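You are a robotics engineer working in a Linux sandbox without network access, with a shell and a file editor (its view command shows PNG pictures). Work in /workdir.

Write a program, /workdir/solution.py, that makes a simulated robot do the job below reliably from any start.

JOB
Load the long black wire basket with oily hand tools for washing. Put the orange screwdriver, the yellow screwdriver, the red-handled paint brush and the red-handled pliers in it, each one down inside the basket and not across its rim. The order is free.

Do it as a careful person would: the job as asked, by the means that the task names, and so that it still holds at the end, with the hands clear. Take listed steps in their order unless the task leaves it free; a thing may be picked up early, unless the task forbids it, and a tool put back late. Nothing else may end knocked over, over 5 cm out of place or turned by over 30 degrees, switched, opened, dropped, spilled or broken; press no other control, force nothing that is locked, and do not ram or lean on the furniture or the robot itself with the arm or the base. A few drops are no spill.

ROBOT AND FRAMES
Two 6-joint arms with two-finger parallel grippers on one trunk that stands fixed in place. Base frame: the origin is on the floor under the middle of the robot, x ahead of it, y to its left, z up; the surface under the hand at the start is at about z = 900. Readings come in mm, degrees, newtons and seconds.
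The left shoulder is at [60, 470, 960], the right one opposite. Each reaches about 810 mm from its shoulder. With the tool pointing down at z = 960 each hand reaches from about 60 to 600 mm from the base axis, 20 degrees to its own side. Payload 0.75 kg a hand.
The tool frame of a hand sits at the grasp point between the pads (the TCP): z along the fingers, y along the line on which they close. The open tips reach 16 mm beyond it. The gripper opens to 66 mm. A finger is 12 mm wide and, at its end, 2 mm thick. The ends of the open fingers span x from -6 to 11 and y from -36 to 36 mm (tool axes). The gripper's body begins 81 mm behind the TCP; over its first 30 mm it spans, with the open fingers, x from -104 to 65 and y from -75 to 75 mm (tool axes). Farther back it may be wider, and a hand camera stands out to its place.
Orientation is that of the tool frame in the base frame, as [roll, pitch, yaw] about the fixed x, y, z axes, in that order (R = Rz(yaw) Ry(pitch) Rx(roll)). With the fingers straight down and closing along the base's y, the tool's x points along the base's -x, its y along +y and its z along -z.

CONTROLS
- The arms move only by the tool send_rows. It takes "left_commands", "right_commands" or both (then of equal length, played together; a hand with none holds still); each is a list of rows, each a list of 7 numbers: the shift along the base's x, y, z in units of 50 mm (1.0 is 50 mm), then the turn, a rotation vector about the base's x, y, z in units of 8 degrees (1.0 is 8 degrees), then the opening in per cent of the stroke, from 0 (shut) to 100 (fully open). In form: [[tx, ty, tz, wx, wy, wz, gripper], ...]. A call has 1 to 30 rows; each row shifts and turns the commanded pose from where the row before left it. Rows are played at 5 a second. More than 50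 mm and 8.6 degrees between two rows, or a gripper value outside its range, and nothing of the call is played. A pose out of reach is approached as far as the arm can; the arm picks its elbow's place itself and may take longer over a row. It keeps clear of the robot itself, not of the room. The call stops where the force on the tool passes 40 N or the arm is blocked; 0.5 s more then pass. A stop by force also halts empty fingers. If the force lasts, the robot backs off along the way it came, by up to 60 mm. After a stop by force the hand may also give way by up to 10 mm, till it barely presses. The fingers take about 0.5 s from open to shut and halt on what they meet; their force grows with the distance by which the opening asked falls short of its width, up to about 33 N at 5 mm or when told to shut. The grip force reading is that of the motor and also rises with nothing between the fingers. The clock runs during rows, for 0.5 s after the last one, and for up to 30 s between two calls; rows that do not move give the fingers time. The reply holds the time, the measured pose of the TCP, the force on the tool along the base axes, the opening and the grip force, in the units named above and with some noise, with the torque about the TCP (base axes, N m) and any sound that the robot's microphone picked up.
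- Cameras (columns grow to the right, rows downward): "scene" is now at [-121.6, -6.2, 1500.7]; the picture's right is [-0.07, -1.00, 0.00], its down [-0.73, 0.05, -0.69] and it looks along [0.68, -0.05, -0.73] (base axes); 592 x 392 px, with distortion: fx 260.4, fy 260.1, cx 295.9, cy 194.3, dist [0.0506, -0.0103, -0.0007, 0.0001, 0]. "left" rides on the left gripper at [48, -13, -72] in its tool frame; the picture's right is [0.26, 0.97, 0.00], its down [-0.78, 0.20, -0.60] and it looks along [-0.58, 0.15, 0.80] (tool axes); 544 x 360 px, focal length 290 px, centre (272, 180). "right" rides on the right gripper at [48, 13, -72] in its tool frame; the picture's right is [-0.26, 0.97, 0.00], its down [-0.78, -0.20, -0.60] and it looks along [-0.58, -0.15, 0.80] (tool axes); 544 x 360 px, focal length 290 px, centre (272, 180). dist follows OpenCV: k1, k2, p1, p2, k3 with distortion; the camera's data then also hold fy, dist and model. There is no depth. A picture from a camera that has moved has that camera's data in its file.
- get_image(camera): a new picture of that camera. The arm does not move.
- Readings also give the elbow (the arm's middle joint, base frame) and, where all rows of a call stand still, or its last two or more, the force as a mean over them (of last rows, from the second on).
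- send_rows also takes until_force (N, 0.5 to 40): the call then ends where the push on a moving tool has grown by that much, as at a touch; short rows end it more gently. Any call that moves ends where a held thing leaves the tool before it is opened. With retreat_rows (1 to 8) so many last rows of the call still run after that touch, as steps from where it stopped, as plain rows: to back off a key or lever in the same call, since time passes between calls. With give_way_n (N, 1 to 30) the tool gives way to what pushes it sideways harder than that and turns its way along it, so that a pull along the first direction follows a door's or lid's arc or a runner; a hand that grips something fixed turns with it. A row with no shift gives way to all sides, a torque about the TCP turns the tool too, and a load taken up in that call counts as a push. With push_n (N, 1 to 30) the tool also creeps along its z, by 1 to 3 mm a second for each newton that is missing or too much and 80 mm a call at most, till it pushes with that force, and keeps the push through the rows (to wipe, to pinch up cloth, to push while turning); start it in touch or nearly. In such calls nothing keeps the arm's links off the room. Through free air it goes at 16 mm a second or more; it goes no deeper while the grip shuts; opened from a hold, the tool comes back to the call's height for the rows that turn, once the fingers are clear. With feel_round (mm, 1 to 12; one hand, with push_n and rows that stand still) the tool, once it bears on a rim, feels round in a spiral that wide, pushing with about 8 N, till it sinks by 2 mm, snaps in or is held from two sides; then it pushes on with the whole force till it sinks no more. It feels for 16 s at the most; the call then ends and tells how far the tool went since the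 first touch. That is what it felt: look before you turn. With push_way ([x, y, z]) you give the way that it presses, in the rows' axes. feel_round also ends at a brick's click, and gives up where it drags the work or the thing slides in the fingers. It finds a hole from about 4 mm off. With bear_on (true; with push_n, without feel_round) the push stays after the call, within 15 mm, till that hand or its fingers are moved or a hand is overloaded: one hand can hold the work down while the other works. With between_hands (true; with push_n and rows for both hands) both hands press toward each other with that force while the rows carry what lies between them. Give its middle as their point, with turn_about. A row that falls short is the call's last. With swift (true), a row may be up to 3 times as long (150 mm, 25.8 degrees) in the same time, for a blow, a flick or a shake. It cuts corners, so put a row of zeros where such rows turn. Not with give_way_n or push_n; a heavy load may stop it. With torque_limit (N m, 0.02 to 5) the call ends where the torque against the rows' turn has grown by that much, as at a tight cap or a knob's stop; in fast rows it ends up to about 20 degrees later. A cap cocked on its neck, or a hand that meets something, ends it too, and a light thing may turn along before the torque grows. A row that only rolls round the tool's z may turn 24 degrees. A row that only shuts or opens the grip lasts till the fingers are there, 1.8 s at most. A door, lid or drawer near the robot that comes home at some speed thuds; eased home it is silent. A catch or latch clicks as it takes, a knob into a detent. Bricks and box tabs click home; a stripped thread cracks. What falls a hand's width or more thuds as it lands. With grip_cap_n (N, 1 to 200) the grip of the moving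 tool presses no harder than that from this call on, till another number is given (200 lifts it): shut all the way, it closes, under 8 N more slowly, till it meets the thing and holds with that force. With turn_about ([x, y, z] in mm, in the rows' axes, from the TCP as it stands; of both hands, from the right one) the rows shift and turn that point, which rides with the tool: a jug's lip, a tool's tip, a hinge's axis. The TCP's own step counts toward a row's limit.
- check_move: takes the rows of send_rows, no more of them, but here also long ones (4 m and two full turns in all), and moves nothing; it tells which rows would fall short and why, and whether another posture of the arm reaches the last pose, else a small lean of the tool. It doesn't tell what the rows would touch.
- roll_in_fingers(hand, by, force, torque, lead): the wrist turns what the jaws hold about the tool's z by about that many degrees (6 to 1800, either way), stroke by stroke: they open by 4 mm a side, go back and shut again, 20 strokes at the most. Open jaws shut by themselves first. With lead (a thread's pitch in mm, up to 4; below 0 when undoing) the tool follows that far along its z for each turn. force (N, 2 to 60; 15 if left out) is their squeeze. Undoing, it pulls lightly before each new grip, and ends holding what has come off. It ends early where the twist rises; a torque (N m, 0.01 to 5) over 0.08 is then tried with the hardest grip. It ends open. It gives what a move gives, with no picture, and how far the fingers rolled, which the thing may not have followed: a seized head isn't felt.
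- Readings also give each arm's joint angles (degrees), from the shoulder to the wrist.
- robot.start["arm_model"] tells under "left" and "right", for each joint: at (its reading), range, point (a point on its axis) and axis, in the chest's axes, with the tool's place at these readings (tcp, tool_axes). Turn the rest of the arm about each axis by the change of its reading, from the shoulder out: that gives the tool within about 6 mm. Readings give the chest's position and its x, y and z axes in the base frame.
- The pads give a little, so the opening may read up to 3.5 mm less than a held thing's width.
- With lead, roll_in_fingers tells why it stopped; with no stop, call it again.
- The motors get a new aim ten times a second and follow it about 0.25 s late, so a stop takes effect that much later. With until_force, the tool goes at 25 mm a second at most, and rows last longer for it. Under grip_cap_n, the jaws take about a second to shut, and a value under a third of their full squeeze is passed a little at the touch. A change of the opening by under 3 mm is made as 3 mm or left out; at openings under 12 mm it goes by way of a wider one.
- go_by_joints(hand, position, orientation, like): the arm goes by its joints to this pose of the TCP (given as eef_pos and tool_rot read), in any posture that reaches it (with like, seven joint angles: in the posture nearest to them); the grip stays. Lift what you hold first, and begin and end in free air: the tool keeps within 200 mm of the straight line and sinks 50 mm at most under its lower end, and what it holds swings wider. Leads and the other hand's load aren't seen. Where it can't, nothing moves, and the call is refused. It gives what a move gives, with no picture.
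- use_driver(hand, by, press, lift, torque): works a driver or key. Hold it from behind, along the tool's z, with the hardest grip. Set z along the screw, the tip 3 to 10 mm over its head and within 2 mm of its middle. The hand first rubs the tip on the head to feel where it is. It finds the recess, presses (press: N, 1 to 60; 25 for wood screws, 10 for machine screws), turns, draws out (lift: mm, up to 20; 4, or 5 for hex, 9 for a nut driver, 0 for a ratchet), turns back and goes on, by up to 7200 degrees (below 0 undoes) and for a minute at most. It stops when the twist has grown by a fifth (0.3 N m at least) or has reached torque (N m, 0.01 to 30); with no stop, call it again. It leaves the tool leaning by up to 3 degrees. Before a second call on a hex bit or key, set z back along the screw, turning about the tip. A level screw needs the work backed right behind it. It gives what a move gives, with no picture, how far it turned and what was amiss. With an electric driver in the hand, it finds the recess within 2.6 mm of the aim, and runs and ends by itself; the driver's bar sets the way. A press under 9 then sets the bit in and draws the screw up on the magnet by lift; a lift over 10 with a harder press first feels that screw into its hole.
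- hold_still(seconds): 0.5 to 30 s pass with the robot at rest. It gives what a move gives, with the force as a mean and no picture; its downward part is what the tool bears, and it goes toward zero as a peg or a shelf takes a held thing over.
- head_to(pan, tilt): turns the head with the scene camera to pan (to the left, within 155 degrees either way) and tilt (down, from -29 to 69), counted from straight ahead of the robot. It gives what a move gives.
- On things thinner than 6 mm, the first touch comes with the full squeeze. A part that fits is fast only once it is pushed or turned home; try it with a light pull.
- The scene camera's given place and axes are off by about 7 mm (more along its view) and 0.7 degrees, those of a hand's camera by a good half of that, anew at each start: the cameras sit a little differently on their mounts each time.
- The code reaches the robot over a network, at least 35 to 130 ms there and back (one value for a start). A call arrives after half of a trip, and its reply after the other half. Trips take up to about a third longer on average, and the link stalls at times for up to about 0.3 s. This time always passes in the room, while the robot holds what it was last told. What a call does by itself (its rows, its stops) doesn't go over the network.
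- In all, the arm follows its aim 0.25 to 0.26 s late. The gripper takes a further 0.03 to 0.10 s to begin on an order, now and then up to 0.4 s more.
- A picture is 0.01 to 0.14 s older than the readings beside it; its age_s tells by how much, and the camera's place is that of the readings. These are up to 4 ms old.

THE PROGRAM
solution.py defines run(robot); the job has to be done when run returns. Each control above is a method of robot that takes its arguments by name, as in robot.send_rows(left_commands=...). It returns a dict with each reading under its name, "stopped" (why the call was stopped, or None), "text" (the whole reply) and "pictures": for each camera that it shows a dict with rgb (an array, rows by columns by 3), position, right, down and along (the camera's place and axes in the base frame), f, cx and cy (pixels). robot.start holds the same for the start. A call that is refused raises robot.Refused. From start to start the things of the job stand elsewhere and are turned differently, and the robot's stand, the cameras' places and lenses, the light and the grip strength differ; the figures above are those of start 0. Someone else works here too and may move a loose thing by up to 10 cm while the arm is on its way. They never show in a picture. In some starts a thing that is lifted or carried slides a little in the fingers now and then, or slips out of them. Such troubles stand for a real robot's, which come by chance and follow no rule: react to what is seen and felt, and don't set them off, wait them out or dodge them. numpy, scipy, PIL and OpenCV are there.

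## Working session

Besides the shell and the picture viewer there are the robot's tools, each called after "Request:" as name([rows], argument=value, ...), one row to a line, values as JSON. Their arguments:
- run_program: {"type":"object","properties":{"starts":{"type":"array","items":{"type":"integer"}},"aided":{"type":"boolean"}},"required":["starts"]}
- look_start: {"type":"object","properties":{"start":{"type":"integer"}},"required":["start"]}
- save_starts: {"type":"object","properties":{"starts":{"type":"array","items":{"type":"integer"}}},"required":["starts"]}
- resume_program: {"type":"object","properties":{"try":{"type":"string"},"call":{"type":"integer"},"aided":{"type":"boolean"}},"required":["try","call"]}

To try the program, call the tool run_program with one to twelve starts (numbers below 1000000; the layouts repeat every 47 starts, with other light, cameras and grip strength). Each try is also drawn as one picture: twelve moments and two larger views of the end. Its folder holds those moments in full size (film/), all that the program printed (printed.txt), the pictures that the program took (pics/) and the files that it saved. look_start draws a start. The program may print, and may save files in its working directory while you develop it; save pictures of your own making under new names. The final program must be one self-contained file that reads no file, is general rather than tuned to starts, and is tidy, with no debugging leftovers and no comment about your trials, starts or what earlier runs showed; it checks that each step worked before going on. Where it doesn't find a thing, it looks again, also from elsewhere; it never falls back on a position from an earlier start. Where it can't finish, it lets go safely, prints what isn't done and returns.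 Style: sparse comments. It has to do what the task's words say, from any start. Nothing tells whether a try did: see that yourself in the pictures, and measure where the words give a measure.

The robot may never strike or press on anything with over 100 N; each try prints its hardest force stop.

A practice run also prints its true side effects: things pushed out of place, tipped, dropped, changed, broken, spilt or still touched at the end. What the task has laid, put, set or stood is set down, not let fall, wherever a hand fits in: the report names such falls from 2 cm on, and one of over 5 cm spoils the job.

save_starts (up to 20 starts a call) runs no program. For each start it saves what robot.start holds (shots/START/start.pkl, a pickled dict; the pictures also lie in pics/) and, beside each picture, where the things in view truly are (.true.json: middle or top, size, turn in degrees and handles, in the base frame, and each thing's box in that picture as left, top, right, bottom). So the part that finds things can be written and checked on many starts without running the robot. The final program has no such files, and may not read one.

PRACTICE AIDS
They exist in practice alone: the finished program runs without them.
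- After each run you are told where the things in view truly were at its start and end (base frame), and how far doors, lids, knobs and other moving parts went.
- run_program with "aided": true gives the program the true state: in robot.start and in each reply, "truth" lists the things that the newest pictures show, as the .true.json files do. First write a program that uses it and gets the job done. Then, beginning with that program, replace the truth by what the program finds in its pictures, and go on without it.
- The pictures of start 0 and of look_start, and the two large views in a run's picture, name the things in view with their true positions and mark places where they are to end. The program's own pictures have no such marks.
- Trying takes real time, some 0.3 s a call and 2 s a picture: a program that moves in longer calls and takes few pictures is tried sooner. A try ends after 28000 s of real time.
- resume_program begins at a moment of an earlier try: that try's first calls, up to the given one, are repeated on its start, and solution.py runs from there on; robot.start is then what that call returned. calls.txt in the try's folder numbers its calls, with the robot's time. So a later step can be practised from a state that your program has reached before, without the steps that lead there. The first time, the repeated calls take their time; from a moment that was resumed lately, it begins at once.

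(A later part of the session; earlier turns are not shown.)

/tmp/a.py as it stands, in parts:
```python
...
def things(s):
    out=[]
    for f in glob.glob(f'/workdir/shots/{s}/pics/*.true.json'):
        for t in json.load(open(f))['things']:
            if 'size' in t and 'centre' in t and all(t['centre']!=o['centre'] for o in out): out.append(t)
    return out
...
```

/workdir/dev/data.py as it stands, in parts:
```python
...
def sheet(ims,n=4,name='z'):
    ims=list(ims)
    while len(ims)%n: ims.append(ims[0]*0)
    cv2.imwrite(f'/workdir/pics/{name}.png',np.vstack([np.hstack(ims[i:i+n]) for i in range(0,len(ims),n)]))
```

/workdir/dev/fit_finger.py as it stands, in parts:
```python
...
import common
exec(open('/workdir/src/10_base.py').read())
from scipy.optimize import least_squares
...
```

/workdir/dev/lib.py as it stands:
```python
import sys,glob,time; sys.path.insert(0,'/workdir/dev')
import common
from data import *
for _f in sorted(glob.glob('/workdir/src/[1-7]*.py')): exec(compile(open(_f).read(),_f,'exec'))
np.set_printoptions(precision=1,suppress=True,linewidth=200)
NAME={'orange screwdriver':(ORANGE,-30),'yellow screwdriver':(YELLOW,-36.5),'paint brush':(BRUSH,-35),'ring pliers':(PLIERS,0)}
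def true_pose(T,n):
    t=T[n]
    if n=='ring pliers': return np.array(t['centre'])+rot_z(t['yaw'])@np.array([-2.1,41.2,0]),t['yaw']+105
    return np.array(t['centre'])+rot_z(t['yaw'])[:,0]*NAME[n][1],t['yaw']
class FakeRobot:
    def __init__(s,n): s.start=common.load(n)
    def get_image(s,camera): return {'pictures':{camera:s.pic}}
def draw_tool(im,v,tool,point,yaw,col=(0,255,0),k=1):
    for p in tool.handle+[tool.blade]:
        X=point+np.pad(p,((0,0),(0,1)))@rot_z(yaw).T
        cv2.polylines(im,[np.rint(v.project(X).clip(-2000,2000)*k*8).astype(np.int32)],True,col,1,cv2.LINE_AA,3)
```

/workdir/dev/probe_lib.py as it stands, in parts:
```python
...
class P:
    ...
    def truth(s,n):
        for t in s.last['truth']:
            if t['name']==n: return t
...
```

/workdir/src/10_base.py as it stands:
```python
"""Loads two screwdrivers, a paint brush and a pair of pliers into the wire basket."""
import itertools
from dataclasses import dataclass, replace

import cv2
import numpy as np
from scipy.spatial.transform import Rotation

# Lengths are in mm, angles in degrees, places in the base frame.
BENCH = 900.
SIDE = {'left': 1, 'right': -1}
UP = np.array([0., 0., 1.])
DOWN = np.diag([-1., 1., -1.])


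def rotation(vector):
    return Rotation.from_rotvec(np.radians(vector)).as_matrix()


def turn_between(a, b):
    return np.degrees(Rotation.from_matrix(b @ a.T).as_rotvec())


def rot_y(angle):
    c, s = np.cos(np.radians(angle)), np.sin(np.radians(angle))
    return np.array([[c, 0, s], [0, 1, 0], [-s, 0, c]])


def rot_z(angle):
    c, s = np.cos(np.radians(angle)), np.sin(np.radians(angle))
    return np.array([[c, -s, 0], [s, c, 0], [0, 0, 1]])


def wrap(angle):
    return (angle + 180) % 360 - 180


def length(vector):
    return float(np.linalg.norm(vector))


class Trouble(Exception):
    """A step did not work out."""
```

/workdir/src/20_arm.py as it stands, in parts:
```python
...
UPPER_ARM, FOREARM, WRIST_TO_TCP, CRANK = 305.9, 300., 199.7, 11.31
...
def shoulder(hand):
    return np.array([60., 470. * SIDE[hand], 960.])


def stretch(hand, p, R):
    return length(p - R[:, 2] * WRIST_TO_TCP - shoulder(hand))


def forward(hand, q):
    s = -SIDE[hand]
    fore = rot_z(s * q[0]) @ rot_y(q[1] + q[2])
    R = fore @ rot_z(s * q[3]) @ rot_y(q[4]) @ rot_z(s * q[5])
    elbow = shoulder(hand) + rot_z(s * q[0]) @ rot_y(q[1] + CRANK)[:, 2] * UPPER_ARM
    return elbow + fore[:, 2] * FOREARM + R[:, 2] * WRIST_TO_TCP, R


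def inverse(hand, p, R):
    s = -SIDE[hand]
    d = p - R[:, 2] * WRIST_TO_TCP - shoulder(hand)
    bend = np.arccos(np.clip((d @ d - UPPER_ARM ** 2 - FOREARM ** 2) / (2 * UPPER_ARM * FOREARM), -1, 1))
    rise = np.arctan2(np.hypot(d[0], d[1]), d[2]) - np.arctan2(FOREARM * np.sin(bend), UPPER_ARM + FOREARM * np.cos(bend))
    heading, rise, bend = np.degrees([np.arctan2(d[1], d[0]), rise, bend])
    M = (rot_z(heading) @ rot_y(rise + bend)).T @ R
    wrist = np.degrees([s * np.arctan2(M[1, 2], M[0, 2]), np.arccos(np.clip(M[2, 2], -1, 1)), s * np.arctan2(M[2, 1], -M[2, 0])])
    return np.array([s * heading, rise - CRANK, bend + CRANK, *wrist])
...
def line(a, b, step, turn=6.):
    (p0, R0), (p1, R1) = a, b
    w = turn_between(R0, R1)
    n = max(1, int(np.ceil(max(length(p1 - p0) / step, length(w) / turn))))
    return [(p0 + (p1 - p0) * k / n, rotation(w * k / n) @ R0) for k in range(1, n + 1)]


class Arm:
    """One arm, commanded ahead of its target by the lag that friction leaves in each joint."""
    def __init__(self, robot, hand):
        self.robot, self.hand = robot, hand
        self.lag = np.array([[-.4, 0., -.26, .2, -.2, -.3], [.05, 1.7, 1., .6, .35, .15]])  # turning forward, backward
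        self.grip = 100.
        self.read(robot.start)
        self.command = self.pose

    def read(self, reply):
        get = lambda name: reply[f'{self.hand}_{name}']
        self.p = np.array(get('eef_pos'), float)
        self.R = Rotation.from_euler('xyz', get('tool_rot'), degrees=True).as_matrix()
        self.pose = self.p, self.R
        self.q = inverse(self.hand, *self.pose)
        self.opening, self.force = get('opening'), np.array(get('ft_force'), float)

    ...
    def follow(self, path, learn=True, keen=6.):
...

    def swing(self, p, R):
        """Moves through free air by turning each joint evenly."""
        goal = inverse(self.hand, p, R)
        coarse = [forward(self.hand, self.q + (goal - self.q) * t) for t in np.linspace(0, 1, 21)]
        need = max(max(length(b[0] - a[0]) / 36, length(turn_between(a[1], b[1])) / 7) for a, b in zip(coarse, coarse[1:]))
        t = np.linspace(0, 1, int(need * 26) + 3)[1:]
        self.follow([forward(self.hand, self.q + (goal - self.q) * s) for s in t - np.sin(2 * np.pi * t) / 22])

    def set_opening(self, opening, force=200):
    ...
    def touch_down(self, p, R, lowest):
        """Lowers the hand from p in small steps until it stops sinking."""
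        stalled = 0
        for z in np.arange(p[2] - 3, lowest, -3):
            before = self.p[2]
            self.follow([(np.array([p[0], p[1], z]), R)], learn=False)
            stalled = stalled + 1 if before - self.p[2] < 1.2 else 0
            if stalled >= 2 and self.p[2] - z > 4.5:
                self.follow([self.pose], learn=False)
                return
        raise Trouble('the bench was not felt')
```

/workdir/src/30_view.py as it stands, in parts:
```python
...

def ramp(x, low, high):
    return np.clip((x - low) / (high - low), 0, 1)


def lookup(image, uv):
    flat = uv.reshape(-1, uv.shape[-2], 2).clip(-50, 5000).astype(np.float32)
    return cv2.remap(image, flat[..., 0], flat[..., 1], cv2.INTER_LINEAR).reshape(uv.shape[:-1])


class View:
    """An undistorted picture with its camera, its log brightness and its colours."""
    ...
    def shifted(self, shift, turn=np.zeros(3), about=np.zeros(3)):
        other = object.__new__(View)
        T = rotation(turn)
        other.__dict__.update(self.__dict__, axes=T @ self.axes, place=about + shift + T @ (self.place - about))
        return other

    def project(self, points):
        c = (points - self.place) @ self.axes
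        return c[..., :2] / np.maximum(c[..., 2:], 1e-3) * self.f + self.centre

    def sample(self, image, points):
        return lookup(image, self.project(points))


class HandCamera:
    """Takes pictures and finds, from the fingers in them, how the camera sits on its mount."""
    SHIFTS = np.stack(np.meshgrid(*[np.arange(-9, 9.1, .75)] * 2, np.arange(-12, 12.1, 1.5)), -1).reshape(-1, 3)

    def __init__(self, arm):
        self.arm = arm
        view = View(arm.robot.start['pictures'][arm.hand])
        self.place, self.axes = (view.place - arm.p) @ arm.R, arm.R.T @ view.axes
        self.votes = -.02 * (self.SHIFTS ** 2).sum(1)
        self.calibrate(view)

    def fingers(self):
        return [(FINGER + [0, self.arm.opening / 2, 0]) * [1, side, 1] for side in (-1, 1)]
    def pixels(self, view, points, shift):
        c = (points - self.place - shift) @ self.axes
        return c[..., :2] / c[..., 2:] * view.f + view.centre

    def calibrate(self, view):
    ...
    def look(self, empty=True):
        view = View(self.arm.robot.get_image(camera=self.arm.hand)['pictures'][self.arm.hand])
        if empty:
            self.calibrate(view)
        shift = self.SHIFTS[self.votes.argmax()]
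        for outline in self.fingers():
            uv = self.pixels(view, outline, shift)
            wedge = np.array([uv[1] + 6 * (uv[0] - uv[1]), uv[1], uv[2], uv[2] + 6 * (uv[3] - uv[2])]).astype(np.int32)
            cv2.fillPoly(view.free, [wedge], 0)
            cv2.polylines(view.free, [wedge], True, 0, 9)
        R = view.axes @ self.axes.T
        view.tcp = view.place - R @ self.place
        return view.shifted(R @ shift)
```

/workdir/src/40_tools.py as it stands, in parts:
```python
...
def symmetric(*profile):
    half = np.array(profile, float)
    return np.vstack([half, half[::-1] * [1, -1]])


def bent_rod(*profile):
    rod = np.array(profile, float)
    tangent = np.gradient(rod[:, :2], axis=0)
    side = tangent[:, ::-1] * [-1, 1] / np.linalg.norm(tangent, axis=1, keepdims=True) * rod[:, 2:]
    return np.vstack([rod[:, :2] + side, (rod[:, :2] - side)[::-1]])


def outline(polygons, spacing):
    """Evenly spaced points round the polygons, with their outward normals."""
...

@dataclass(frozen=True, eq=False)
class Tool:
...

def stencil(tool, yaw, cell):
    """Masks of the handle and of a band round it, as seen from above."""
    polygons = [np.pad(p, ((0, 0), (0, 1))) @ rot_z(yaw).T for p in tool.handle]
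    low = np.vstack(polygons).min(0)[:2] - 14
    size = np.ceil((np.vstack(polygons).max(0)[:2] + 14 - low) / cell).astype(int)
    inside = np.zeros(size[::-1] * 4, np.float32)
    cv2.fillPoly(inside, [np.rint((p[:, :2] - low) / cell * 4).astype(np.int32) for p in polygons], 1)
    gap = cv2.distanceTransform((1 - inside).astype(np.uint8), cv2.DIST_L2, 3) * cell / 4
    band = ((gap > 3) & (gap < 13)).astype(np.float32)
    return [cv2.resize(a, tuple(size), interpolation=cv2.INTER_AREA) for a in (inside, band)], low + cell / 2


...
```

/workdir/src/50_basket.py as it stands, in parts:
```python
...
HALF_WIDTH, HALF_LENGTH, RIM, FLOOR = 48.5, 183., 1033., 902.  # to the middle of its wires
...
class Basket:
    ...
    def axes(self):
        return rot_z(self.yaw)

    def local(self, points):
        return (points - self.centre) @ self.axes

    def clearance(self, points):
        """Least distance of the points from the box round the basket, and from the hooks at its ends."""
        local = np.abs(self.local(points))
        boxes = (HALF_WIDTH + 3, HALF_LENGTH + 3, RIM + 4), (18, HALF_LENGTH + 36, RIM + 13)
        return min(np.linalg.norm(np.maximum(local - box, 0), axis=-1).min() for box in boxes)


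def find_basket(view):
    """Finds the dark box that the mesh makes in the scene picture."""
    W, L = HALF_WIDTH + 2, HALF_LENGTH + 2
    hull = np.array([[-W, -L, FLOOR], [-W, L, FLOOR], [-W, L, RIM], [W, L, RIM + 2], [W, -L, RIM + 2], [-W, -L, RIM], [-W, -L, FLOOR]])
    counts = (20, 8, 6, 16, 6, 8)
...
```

View /workdir/pics/z.png

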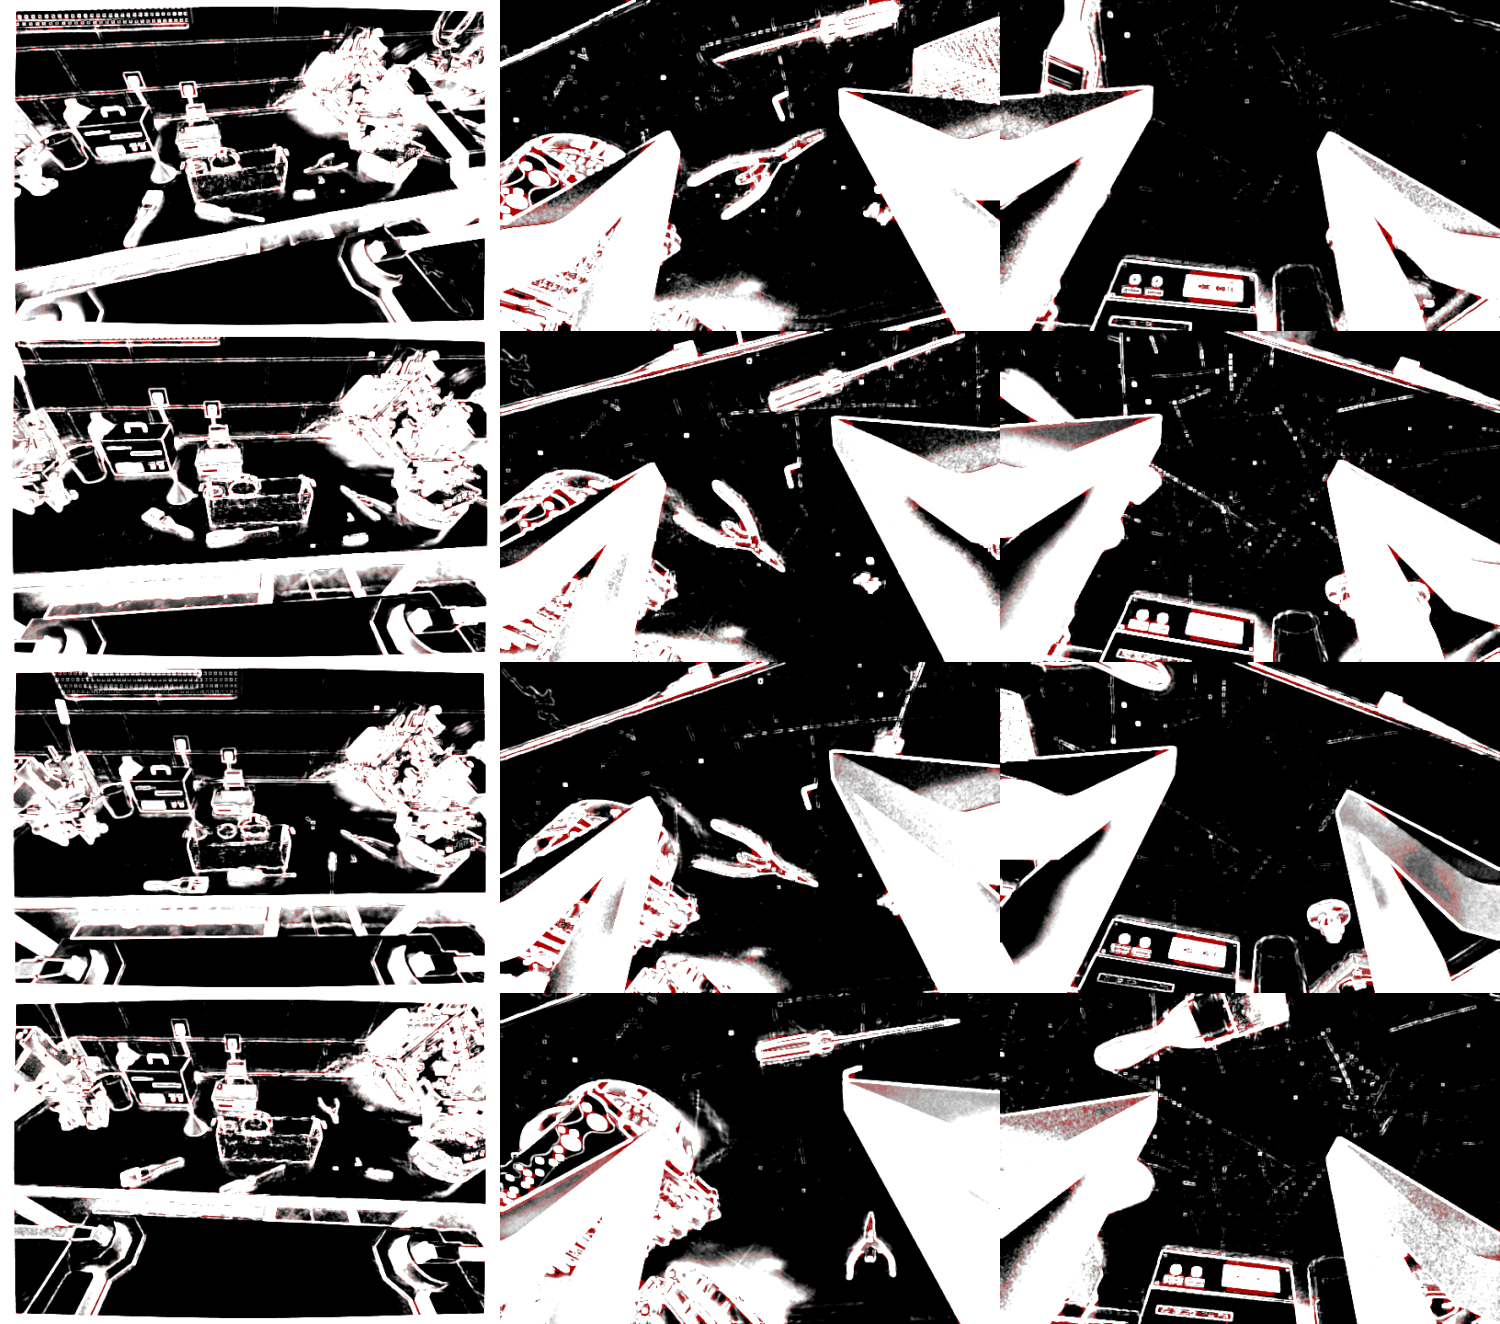

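```bash
cd /workdir && python3 - <<'E'
p='src/10_base.py'; s=open(p).read()
s=s.replace("from scipy.spatial","from scipy.ndimage import distance_transform_edt\nfrom scipy.spatial")
s=s.replace('''def rot_y(angle):''','''def rot_x(angle):
    c, s = np.cos(np.radians(angle)), np.sin(np.radians(angle))
    return np.array([[1, 0, 0], [0, c, -s], [0, s, c]])


def rot_y(angle):''')
s=s.replace("BENCH = 900.\n","BENCH = 900.\nTRAVEL = 1064.  # the hand and its load cross the bench above this height\n")
s=s.replace('''class Trouble''','''def ramp(x, low, high):
    return np.clip((x - low) / (high - low), 0, 1)


class Trouble''')
open(p,'w').write(s)

p='src/30_view.py'; s=open(p).read()
s=s.replace('''def ramp(x, low, high):
    return np.clip((x - low) / (high - low), 0, 1)


''','')
s=s.replace('''        return lookup(image, self.project(points))
''','''        return lookup(image, self.project(points))

    def cover(self, image, points, value, rim=1):
        """Paints the convex hull of the points into an image."""
        points = points[(points - self.place) @ self.axes[:, 2] > 20]
        if len(points):
            hull = cv2.convexHull(self.project(points).clip(-3000, 3000).astype(np.int32))
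            cv2.fillConvexPoly(image, hull, value)
            cv2.polylines(image, [hull], True, value, rim)
''')
s=s.replace('''        self.calibrate(view)

    def fingers''','''        self.first = self.study(view, True)

    def fingers''')
s=s.replace('''        view = View(self.arm.robot.get_image(camera=self.arm.hand)['pictures'][self.arm.hand])
        if empty:''','''        return self.study(View(self.arm.robot.get_image(camera=self.arm.hand)['pictures'][self.arm.hand]), empty)

    def study(self, view, empty):
        if empty:''')
open(p,'w').write(s)

p='src/20_arm.py'; s=open(p).read()
s=s.replace('''def stretch(hand, p, R):
    return length(p - R[:, 2] * WRIST_TO_TCP - shoulder(hand))
''','''def stretch(hand, p, R):
    return np.linalg.norm(p - R[:, 2] * WRIST_TO_TCP - shoulder(hand), axis=-1)


def within_reach(hand, p, R, limit=586):
    """The pose, drawn level toward the shoulder as far as is needed."""
    d = p - R[:, 2] * WRIST_TO_TCP - shoulder(hand)
    room = np.sqrt(max(limit ** 2 - d[2] ** 2, 1))
    return p - d * [1, 1, 0] * max(0, 1 - room / np.hypot(d[0], d[1])), R


def hand_points(opening):
    """Points along the edges of the gripper and its cameras, in tool axes."""
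    y = opening / 2
    edges = ([(-4, y + 2, 16.5), (-24, y + 28, -40), (-24, y + 28, -81), (-20, 75, -81), (27, 75, -81), (32, y + 28, -81), (32, y + 28, -40), (9, y + 2, 16.5)],
             [(35, 34, -66), (65, 34, -66), (65, 34, -100)], [(-30, 21, -96), (-104, 21, -96), (-104, 21, -135)],
             [(30, 30, -130), (30, 30, -200)], [(-30, 30, -140), (-30, 30, -200)])
    half = np.vstack([np.linspace(a, b, int(length(np.subtract(b, a)) / 14) + 2) for edge in edges for a, b in zip(edge, edge[1:])])
    return np.unique(np.vstack([half, half * [1, -1, 1]]), axis=0)
''')
s=s.replace('''    def swing(self, p, R):
        """Moves through free air by turning each joint evenly."""
        goal = inverse(self.hand, p, R)
        coarse = [forward(self.hand, self.q + (goal - self.q) * t) for t in np.linspace(0, 1, 21)]
        need = max(max(length(b[0] - a[0]) / 36, length(turn_between(a[1], b[1])) / 7) for a, b in zip(coarse, coarse[1:]))
        t = np.linspace(0, 1, int(need * 26) + 3)[1:]
        self.follow([forward(self.hand, self.q + (goal - self.q) * s) for s in t - np.sin(2 * np.pi * t) / 22])
''','''    def aloft(self, p, R):
        """The pose, raised until the hand and its load are clear of everything on the bench."""
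        lowest = p[2] + (np.vstack([hand_points(66), self.load]) @ R[2]).min()
        return within_reach(self.hand, p + UP * max(0, TRAVEL - 4 - lowest), R, 596)

    def swing(self, p, R):
        """Moves through free air by turning each joint evenly."""
        turns = inverse(self.hand, p, R) - self.q
        at = lambda t: self.aloft(*forward(self.hand, self.q + turns * t))
        coarse = [at(t) for t in np.linspace(0, 1, 21)]
        need = max(max(length(b[0] - a[0]) / 36, length(turn_between(a[1], b[1])) / 7) for a, b in zip(coarse, coarse[1:]))
        t = np.linspace(0, 1, int(need * 26) + 3)[1:]
        self.follow(line(self.pose, coarse[0], 25) + [at(s) for s in t - np.sin(2 * np.pi * t) / 22])
''')
s=s.replace("        self.grip = 100.\n","        self.grip = 100.\n        self.load = np.zeros((0, 3))\n")
s=s.replace('''        """Lowers the hand from p in small steps until it stops sinking."""
        stalled = 0
        for z in np.arange(p[2] - 3, lowest, -3):
            before = self.p[2]
            self.follow([(np.array([p[0], p[1], z]), R)], learn=False)
''','''        """Advances the fingers from p in small steps until they stop sinking."""
        stalled = 0
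        for z in np.arange(p[2] - 3, lowest, -3):
            before = self.p[2]
            self.follow([(p + R[:, 2] * (z - p[2]) / R[2, 2], R)], learn=False)
''')
open(p,'w').write(s)

p='src/40_tools.py'; s=open(p).read()
a=s.index("@dataclass(frozen=True, eq=False)"); b=s.index("def stencil")
s=s[:a]+'''@dataclass(eq=False)
class Tool:
    """Shape of a tool, with x along it toward its working end and the origin at its neck or pivot."""
    name: str
    hues: tuple
    saturation: float
    handle: list
    blade: np.ndarray
    height: float  # of its axis over the bench
    roundness: float
    grips: list  # x, y and the handle's direction there
    width: float  # between the pads
    lean: float  # the most that the fingers may lean across the handle
    balance: float  # x of its centre of mass

    def __post_init__(self):
        (handle, normals), (blade, _) = outline(self.handle, 12.), outline([self.blade], 12.)
        self.balls = np.vstack([handle - .9 * self.roundness * normals, blade])
        self.radii = np.r_[np.full(len(handle), self.roundness), np.full(len(blade), 1.)]


PLIERS_GRIP = bent_rod((-36, 19.5, 5.5), (-50, 27, 6), (-65, 34, 6.3), (-80, 38.6, 6.5), (-100, 41.5, 6.5), (-120, 43.7, 6.3), (-138, 45.7, 5.5), (-146, 46.5, 2))
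ORANGE = Tool('orange screwdriver', (19, 36), .8,
              [symmetric((-98, 7), (-92, 13), (-84, 15.5), (-30, 15.5), (0, 10.7), (12, 13.5), (26, 14), (34, 11), (36, 5))],
              symmetric((40, 3.5), (158, 3.3)), height=17, roundness=11, grips=[(0, 0, 0)], width=21, lean=30, balance=0)
YELLOW = Tool('yellow screwdriver', (49, 67), .65,
              [symmetric((-68, 5), (-63, 11), (-5, 11), (0, 8.5), (5, 11), (15, 11), (19, 6))],
              symmetric((24, 2.5), (139, 2.3)), height=12, roundness=8, grips=[(0, 0, 0)], width=20, lean=20, balance=5)
BRUSH = Tool('paint brush', (-9, 9), .72,
             [symmetric((-75, 2), (-72, 8), (-65, 13), (-55, 14.5), (-40, 14.5), (-20, 11.5), (-2, 9), (7, 10), (20, 15), (35, 21.5), (45, 23.5), (53, 24))],
             symmetric((56, 24.5), (145, 25)), height=9, roundness=4, grips=[(0, 0, 0)], width=18, lean=14, balance=35)
PLIERS = Tool('pliers', (-9, 9), .65, [PLIERS_GRIP, PLIERS_GRIP * [1, -1]],
              symmetric((-33, 24), (-6, 9.5), (8, 10), (72, 2)), height=7, roundness=6.5,
              grips=[(-57, 30.5, -25), (-57, -30.5, 25)], width=13, lean=10, balance=-30)
TOOLS = ORANGE, BRUSH, YELLOW, PLIERS


@dataclass
class Sighting:
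    point: np.ndarray
    yaw: float
    score: float = 0.
    seen: float = 0.  # share of the handle's outline that is in view
    match: float = 0.  # how well that part of it follows a colour edge
    fill: float = 0.

    def points(self, tool):
        return self.point + tool.balls @ rot_z(self.yaw).T


'''+s[b:]
open(p,'w').write(s)

p='src/50_basket.py'; s=open(p).read()
s=s.replace('''    def local(self, points):
        return (points - self.centre) @ self.axes
''','''    def local(self, points):
        return (points - self.centre) @ self.axes

    def corners(self, margin=0., heights=(FLOOR, RIM)):
        box = itertools.product((-HALF_WIDTH - margin, HALF_WIDTH + margin), (-HALF_LENGTH - margin, HALF_LENGTH + margin), heights)
        return self.centre + np.array(list(box)) @ self.axes.T

    def wires(self):
        """Middle, direction, crosswise direction, half length and thickness of the long and then the short frame wires."""
        x, y, _ = self.axes.T
        return [(self.centre + side * out * across + z * UP, along, across, half, thickness)
                for along, across, half, out in ((y, x, HALF_LENGTH, HALF_WIDTH), (x, y, HALF_WIDTH, HALF_LENGTH))
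                for z, thickness in ((RIM, 5.), (FLOOR, 3.5)) for side in (-1, 1)]
''')
s+='''

def dark_lines(view, wire, reach, slope, keep):
    """Dark lines that run near a frame wire, each as its strength and two of its pixels."""
    middle, along, across, half, thickness = wire
    t = np.linspace(-half, half, 241)
    t = t[view.sample(view.free, middle + t[:, None] * along + np.linspace(-reach, reach, 9)[:, None, None] * across).max(0) > .5]
    if len(t) < 12:
        return []
    ends = middle + np.outer(t[[0, -1]], along)
    depth, s = (ends - view.place) @ view.axes[:, 2], np.linspace(0, 1, 100)
    t = t[0] + (t[-1] - t[0]) * s * depth[0] / (s * depth[0] + (1 - s) * depth[1])
    points = middle + t[:, None] * along
    pixel = np.linalg.norm(points - view.place, axis=1) / view.f
    sight = view.place - middle - along * (along @ (view.place - middle))
    slant = length(sight) / max(abs(sight[2]), 1)
    d = np.arange(-reach - slope * half, reach + slope * half, .5)
    at = lambda image, offset: view.sample(image, points[:, None] + (d + slant * offset[:, None])[..., None] * across)
    outer, inner = thickness / 2 + 1.2 * pixel, np.maximum(thickness / 2 - 1.2 * pixel, 0)
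    dip = sum(np.clip(at(view.light, side * outer) - at(view.light, side * inner), -.5, .5) for side in (-1, 1))
    dip *= (at(view.free, outer) > .99) & (at(view.free, -outer) > .99)

    pivot, slopes = np.median(t), np.arange(-slope, slope + 1e-6, 1.2 / (t[-1] - t[0]))
    columns = np.arange(len(d)) + np.rint(2 * np.outer(slopes, t - pivot)).astype(int)[..., None]
    lines = dip[np.arange(100)[:, None], columns.clip(0, len(d) - 1)]
    table = lines.mean(1) * length(np.diff(view.project(ends), axis=0)) * (np.abs(d) <= reach)
    found = []
    while len(found) < keep and table.max() > 6:
        i, j = np.unravel_index(table.argmax(), table.shape)
        total = np.cumsum(lines[i, :, j].clip(0))
        span = t[np.searchsorted(total, total[-1] * np.array([.12, .88]))]
        found.append((table[i, j], view.project(middle + np.outer(span, along) + np.outer(d[j] + slopes[i] * (span - pivot), across))))
        table[:, np.abs(d - d[j]) < 2.5] = 0
    return found


def fit_to_basket(view, basket, prior, spread):
    """Shift and turn about the TCP that put the frame wires on dark lines, and the strength of each wire's line."""
    def misfit(view, wire, uv):
        n = np.cross(wire[0] - view.place, wire[1]) @ view.axes
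        return np.c_[uv - view.centre, np.full(2, view.f)] @ n / np.hypot(n[0], n[1])

    fix = prior.copy()
    for count, reach, slope, keep, noise in ((4, 34, .22, 6, 2.5), (4, 8, .04, 3, 1.5), (8, 5, .03, 1, 1.2)):
        here, *nudged = (view.shifted(f[:3], f[3:], view.tcp) for f in fix + np.vstack([np.zeros(6), .1 * np.eye(6)]))
        choices = []
        for i, wire in enumerate(basket.wires()[:count]):
            lines = [(0., np.zeros((6, 6)), np.zeros(6), 0.)]
            for strength, uv in dark_lines(here, wire, reach * (1 if i < 4 else 4), slope, keep):
                r = misfit(here, wire, uv) / noise
                J = np.array([misfit(v, wire, uv) / noise - r for v in nudged]).T * 10
                lines.append((strength, J.T @ J, J.T @ r, r @ r))
            choices.append(lines)
        mixes = np.array(list(itertools.product(*[range(len(c)) for c in choices])))
        strength, H, g, rest = (sum(np.array([line[k] for line in c])[mixes[:, i]] for i, c in enumerate(choices)) for k in range(4))
        g = g + (fix - prior) / spread ** 2
        steps = -np.linalg.solve(H + np.diag(spread ** -2.), g[..., None])[..., 0]
        best = np.argmax(strength - 3 * (rest + (g * steps).sum(1)))
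        fix = fix + steps[best]
    return fix, np.array([c[k][0] for c, k in zip(choices, mixes[best])])


class Clutter:
    """Space over the bench that no picture has shown to be empty."""
    LOW, HIGH, CELL = np.array([320, -860, 940]), np.array([900, 860, 1051]), 10

    def __init__(self):
        self.cells = np.stack(np.meshgrid(*[np.arange(a, b, self.CELL) for a, b in zip(self.LOW, self.HIGH)], indexing='ij'), -1)
        self.full = np.ones(self.cells.shape[:3], bool)

    def carve(self, view, known):
        """Clears what lies in front of plain bench, or of the known things."""
        edges = cv2.morphologyEx(cv2.GaussianBlur(view.light, (0, 0), .8), cv2.MORPH_GRADIENT, np.ones((3, 3)))
        busy = np.max([ramp(edges, .1, .25), ramp(view.hsv[..., 1], .3, .45), ramp(view.hsv[..., 2], 45, 30)], 0).astype(np.float32)
        size = int(30 * view.f / (view.place[2] - BENCH) * .6) | 1
        for points in known:
            view.cover(busy, points, 0, size)
        plain = (cv2.blur(busy, (size, size)) < .45) * view.free
        self.full &= view.sample(plain, self.cells) < .5
        self.room = distance_transform_edt(~self.full) * self.CELL

    def clearance(self, points):
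        index = np.rint((points - self.LOW) / self.CELL).astype(int)
        inside = index.clip(0, np.array(self.full.shape) - 1)
        return np.hypot(self.room[tuple(inside.T)], np.linalg.norm(index - inside, axis=1) * self.CELL)
'''
open(p,'w').write(s)
E
cat > dev/t_clutter.py <<'E'
exec(open('/workdir/dev/lib.py').read())
import json
def world(s):
    R=FakeRobot(s); T=common.truth(s); v=View(R.start['pictures']['scene']); b=find_basket(v)
    S={NAME[n][0]:Sighting(*true_pose(T,n)) for n in NAME}
    known=[b.corners(10)]+[x.points(t) for t,x in S.items()]
    C=Clutter(); C.carve(v,known)
    for h in SIDE: C.carve(HandCamera(Arm(R,h)).first,known)
    return T,b,S,C
def plan_view(T,b,S,C,k=.3):
    top=(C.full*np.arange(1,13)).max(2)
    im=cv2.resize(np.dstack([np.where(top>0,60+top*15,0).astype(np.uint8)]*3)[::-1,::-1],None,fx=10*k,fy=10*k,interpolation=cv2.INTER_NEAREST)
    im=np.vstack([im,np.zeros((int(170*k),im.shape[1],3),np.uint8)])
    px=lambda P: np.stack([(855-P[:,1])*k,(895-P[:,0])*k],1).astype(np.int32)
    cv2.polylines(im,[cv2.convexHull(px(b.corners()))],True,(255,255,0))
    for t,x in S.items(): cv2.polylines(im,[cv2.convexHull(px(x.points(t)))],True,(0,255,0))
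    for n in ('valve body','funnel'):
        if n in T:
            t=T[n]; P=np.array(t['centre'])+np.array([[-1,-1,0],[-1,1,0],[1,1,0],[1,-1,0]])*np.array(t['size'])/2@rot_z(t['yaw']).T
            cv2.polylines(im,[px(P)],True,(0,0,255))
    return im,px
if __name__=='__main__':
    sheet([plan_view(*world(s))[0] for s in (0,6,12,13,16,18,21,25,29,30,33,34)],3)
E
time python3 dev/t_clutter.py
```

```text
real	0m15.956s
user	0m15.543s
sys	0m1.467s
```

View /workdir/pics/z.png

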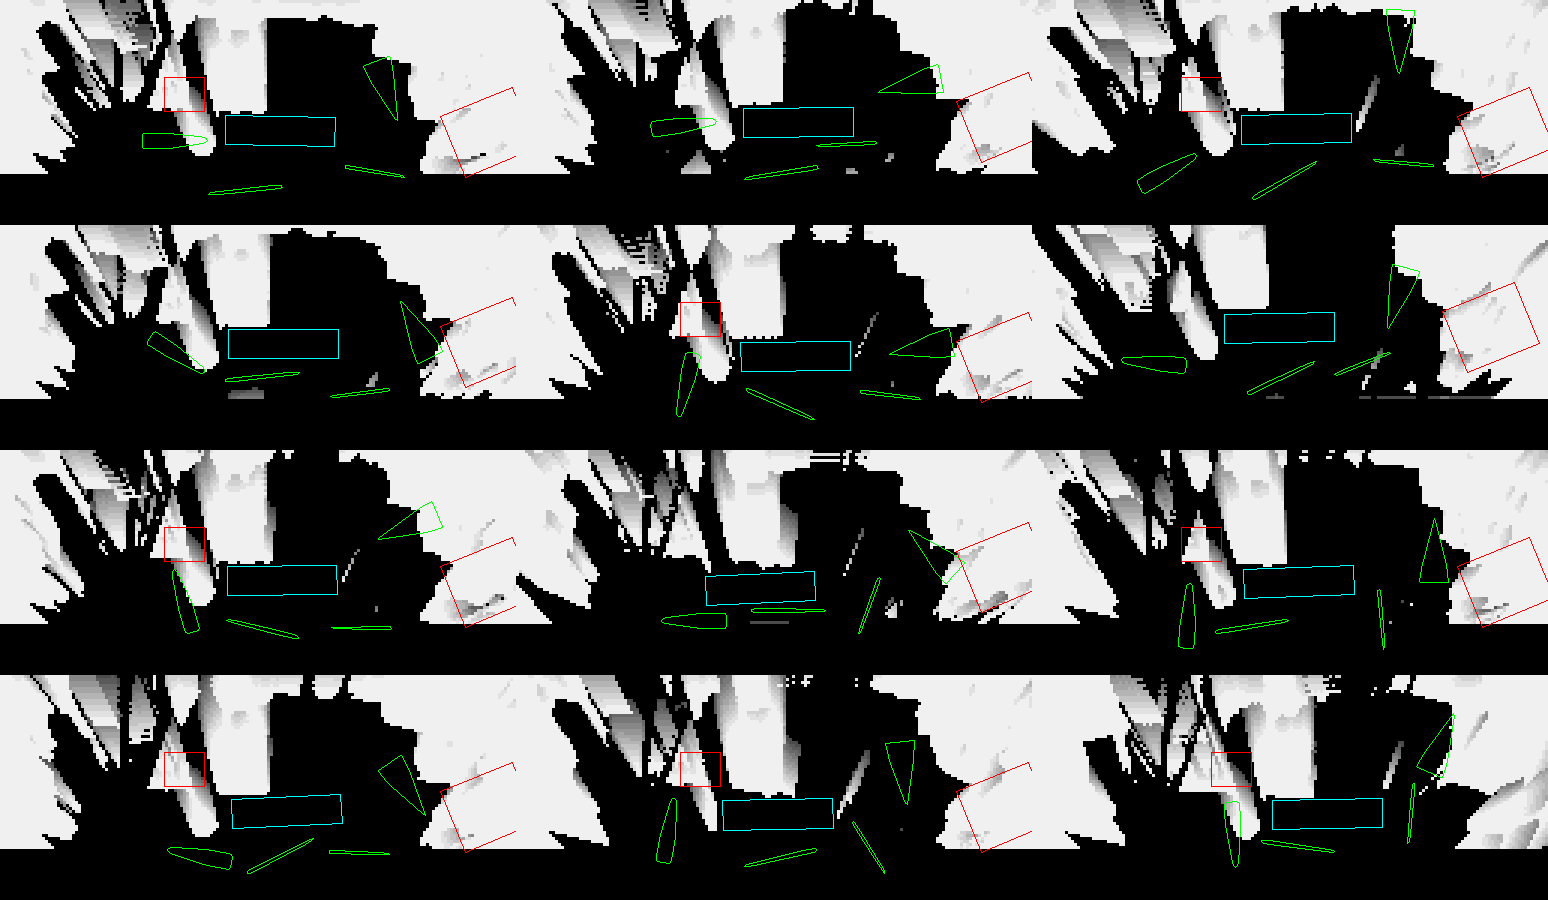

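```bash
cd /workdir && python3 - <<'E'
p='src/50_basket.py'; s=open(p).read()
s=s.replace("        self.full &= view.sample(plain, self.cells) < .5\n","        self.full &= np.logical_and.accumulate(view.sample(plain, self.cells) < .5, 2)\n")
open(p,'w').write(s)
E
python3 dev/t_clutter.py
```

```text
(no output)
```

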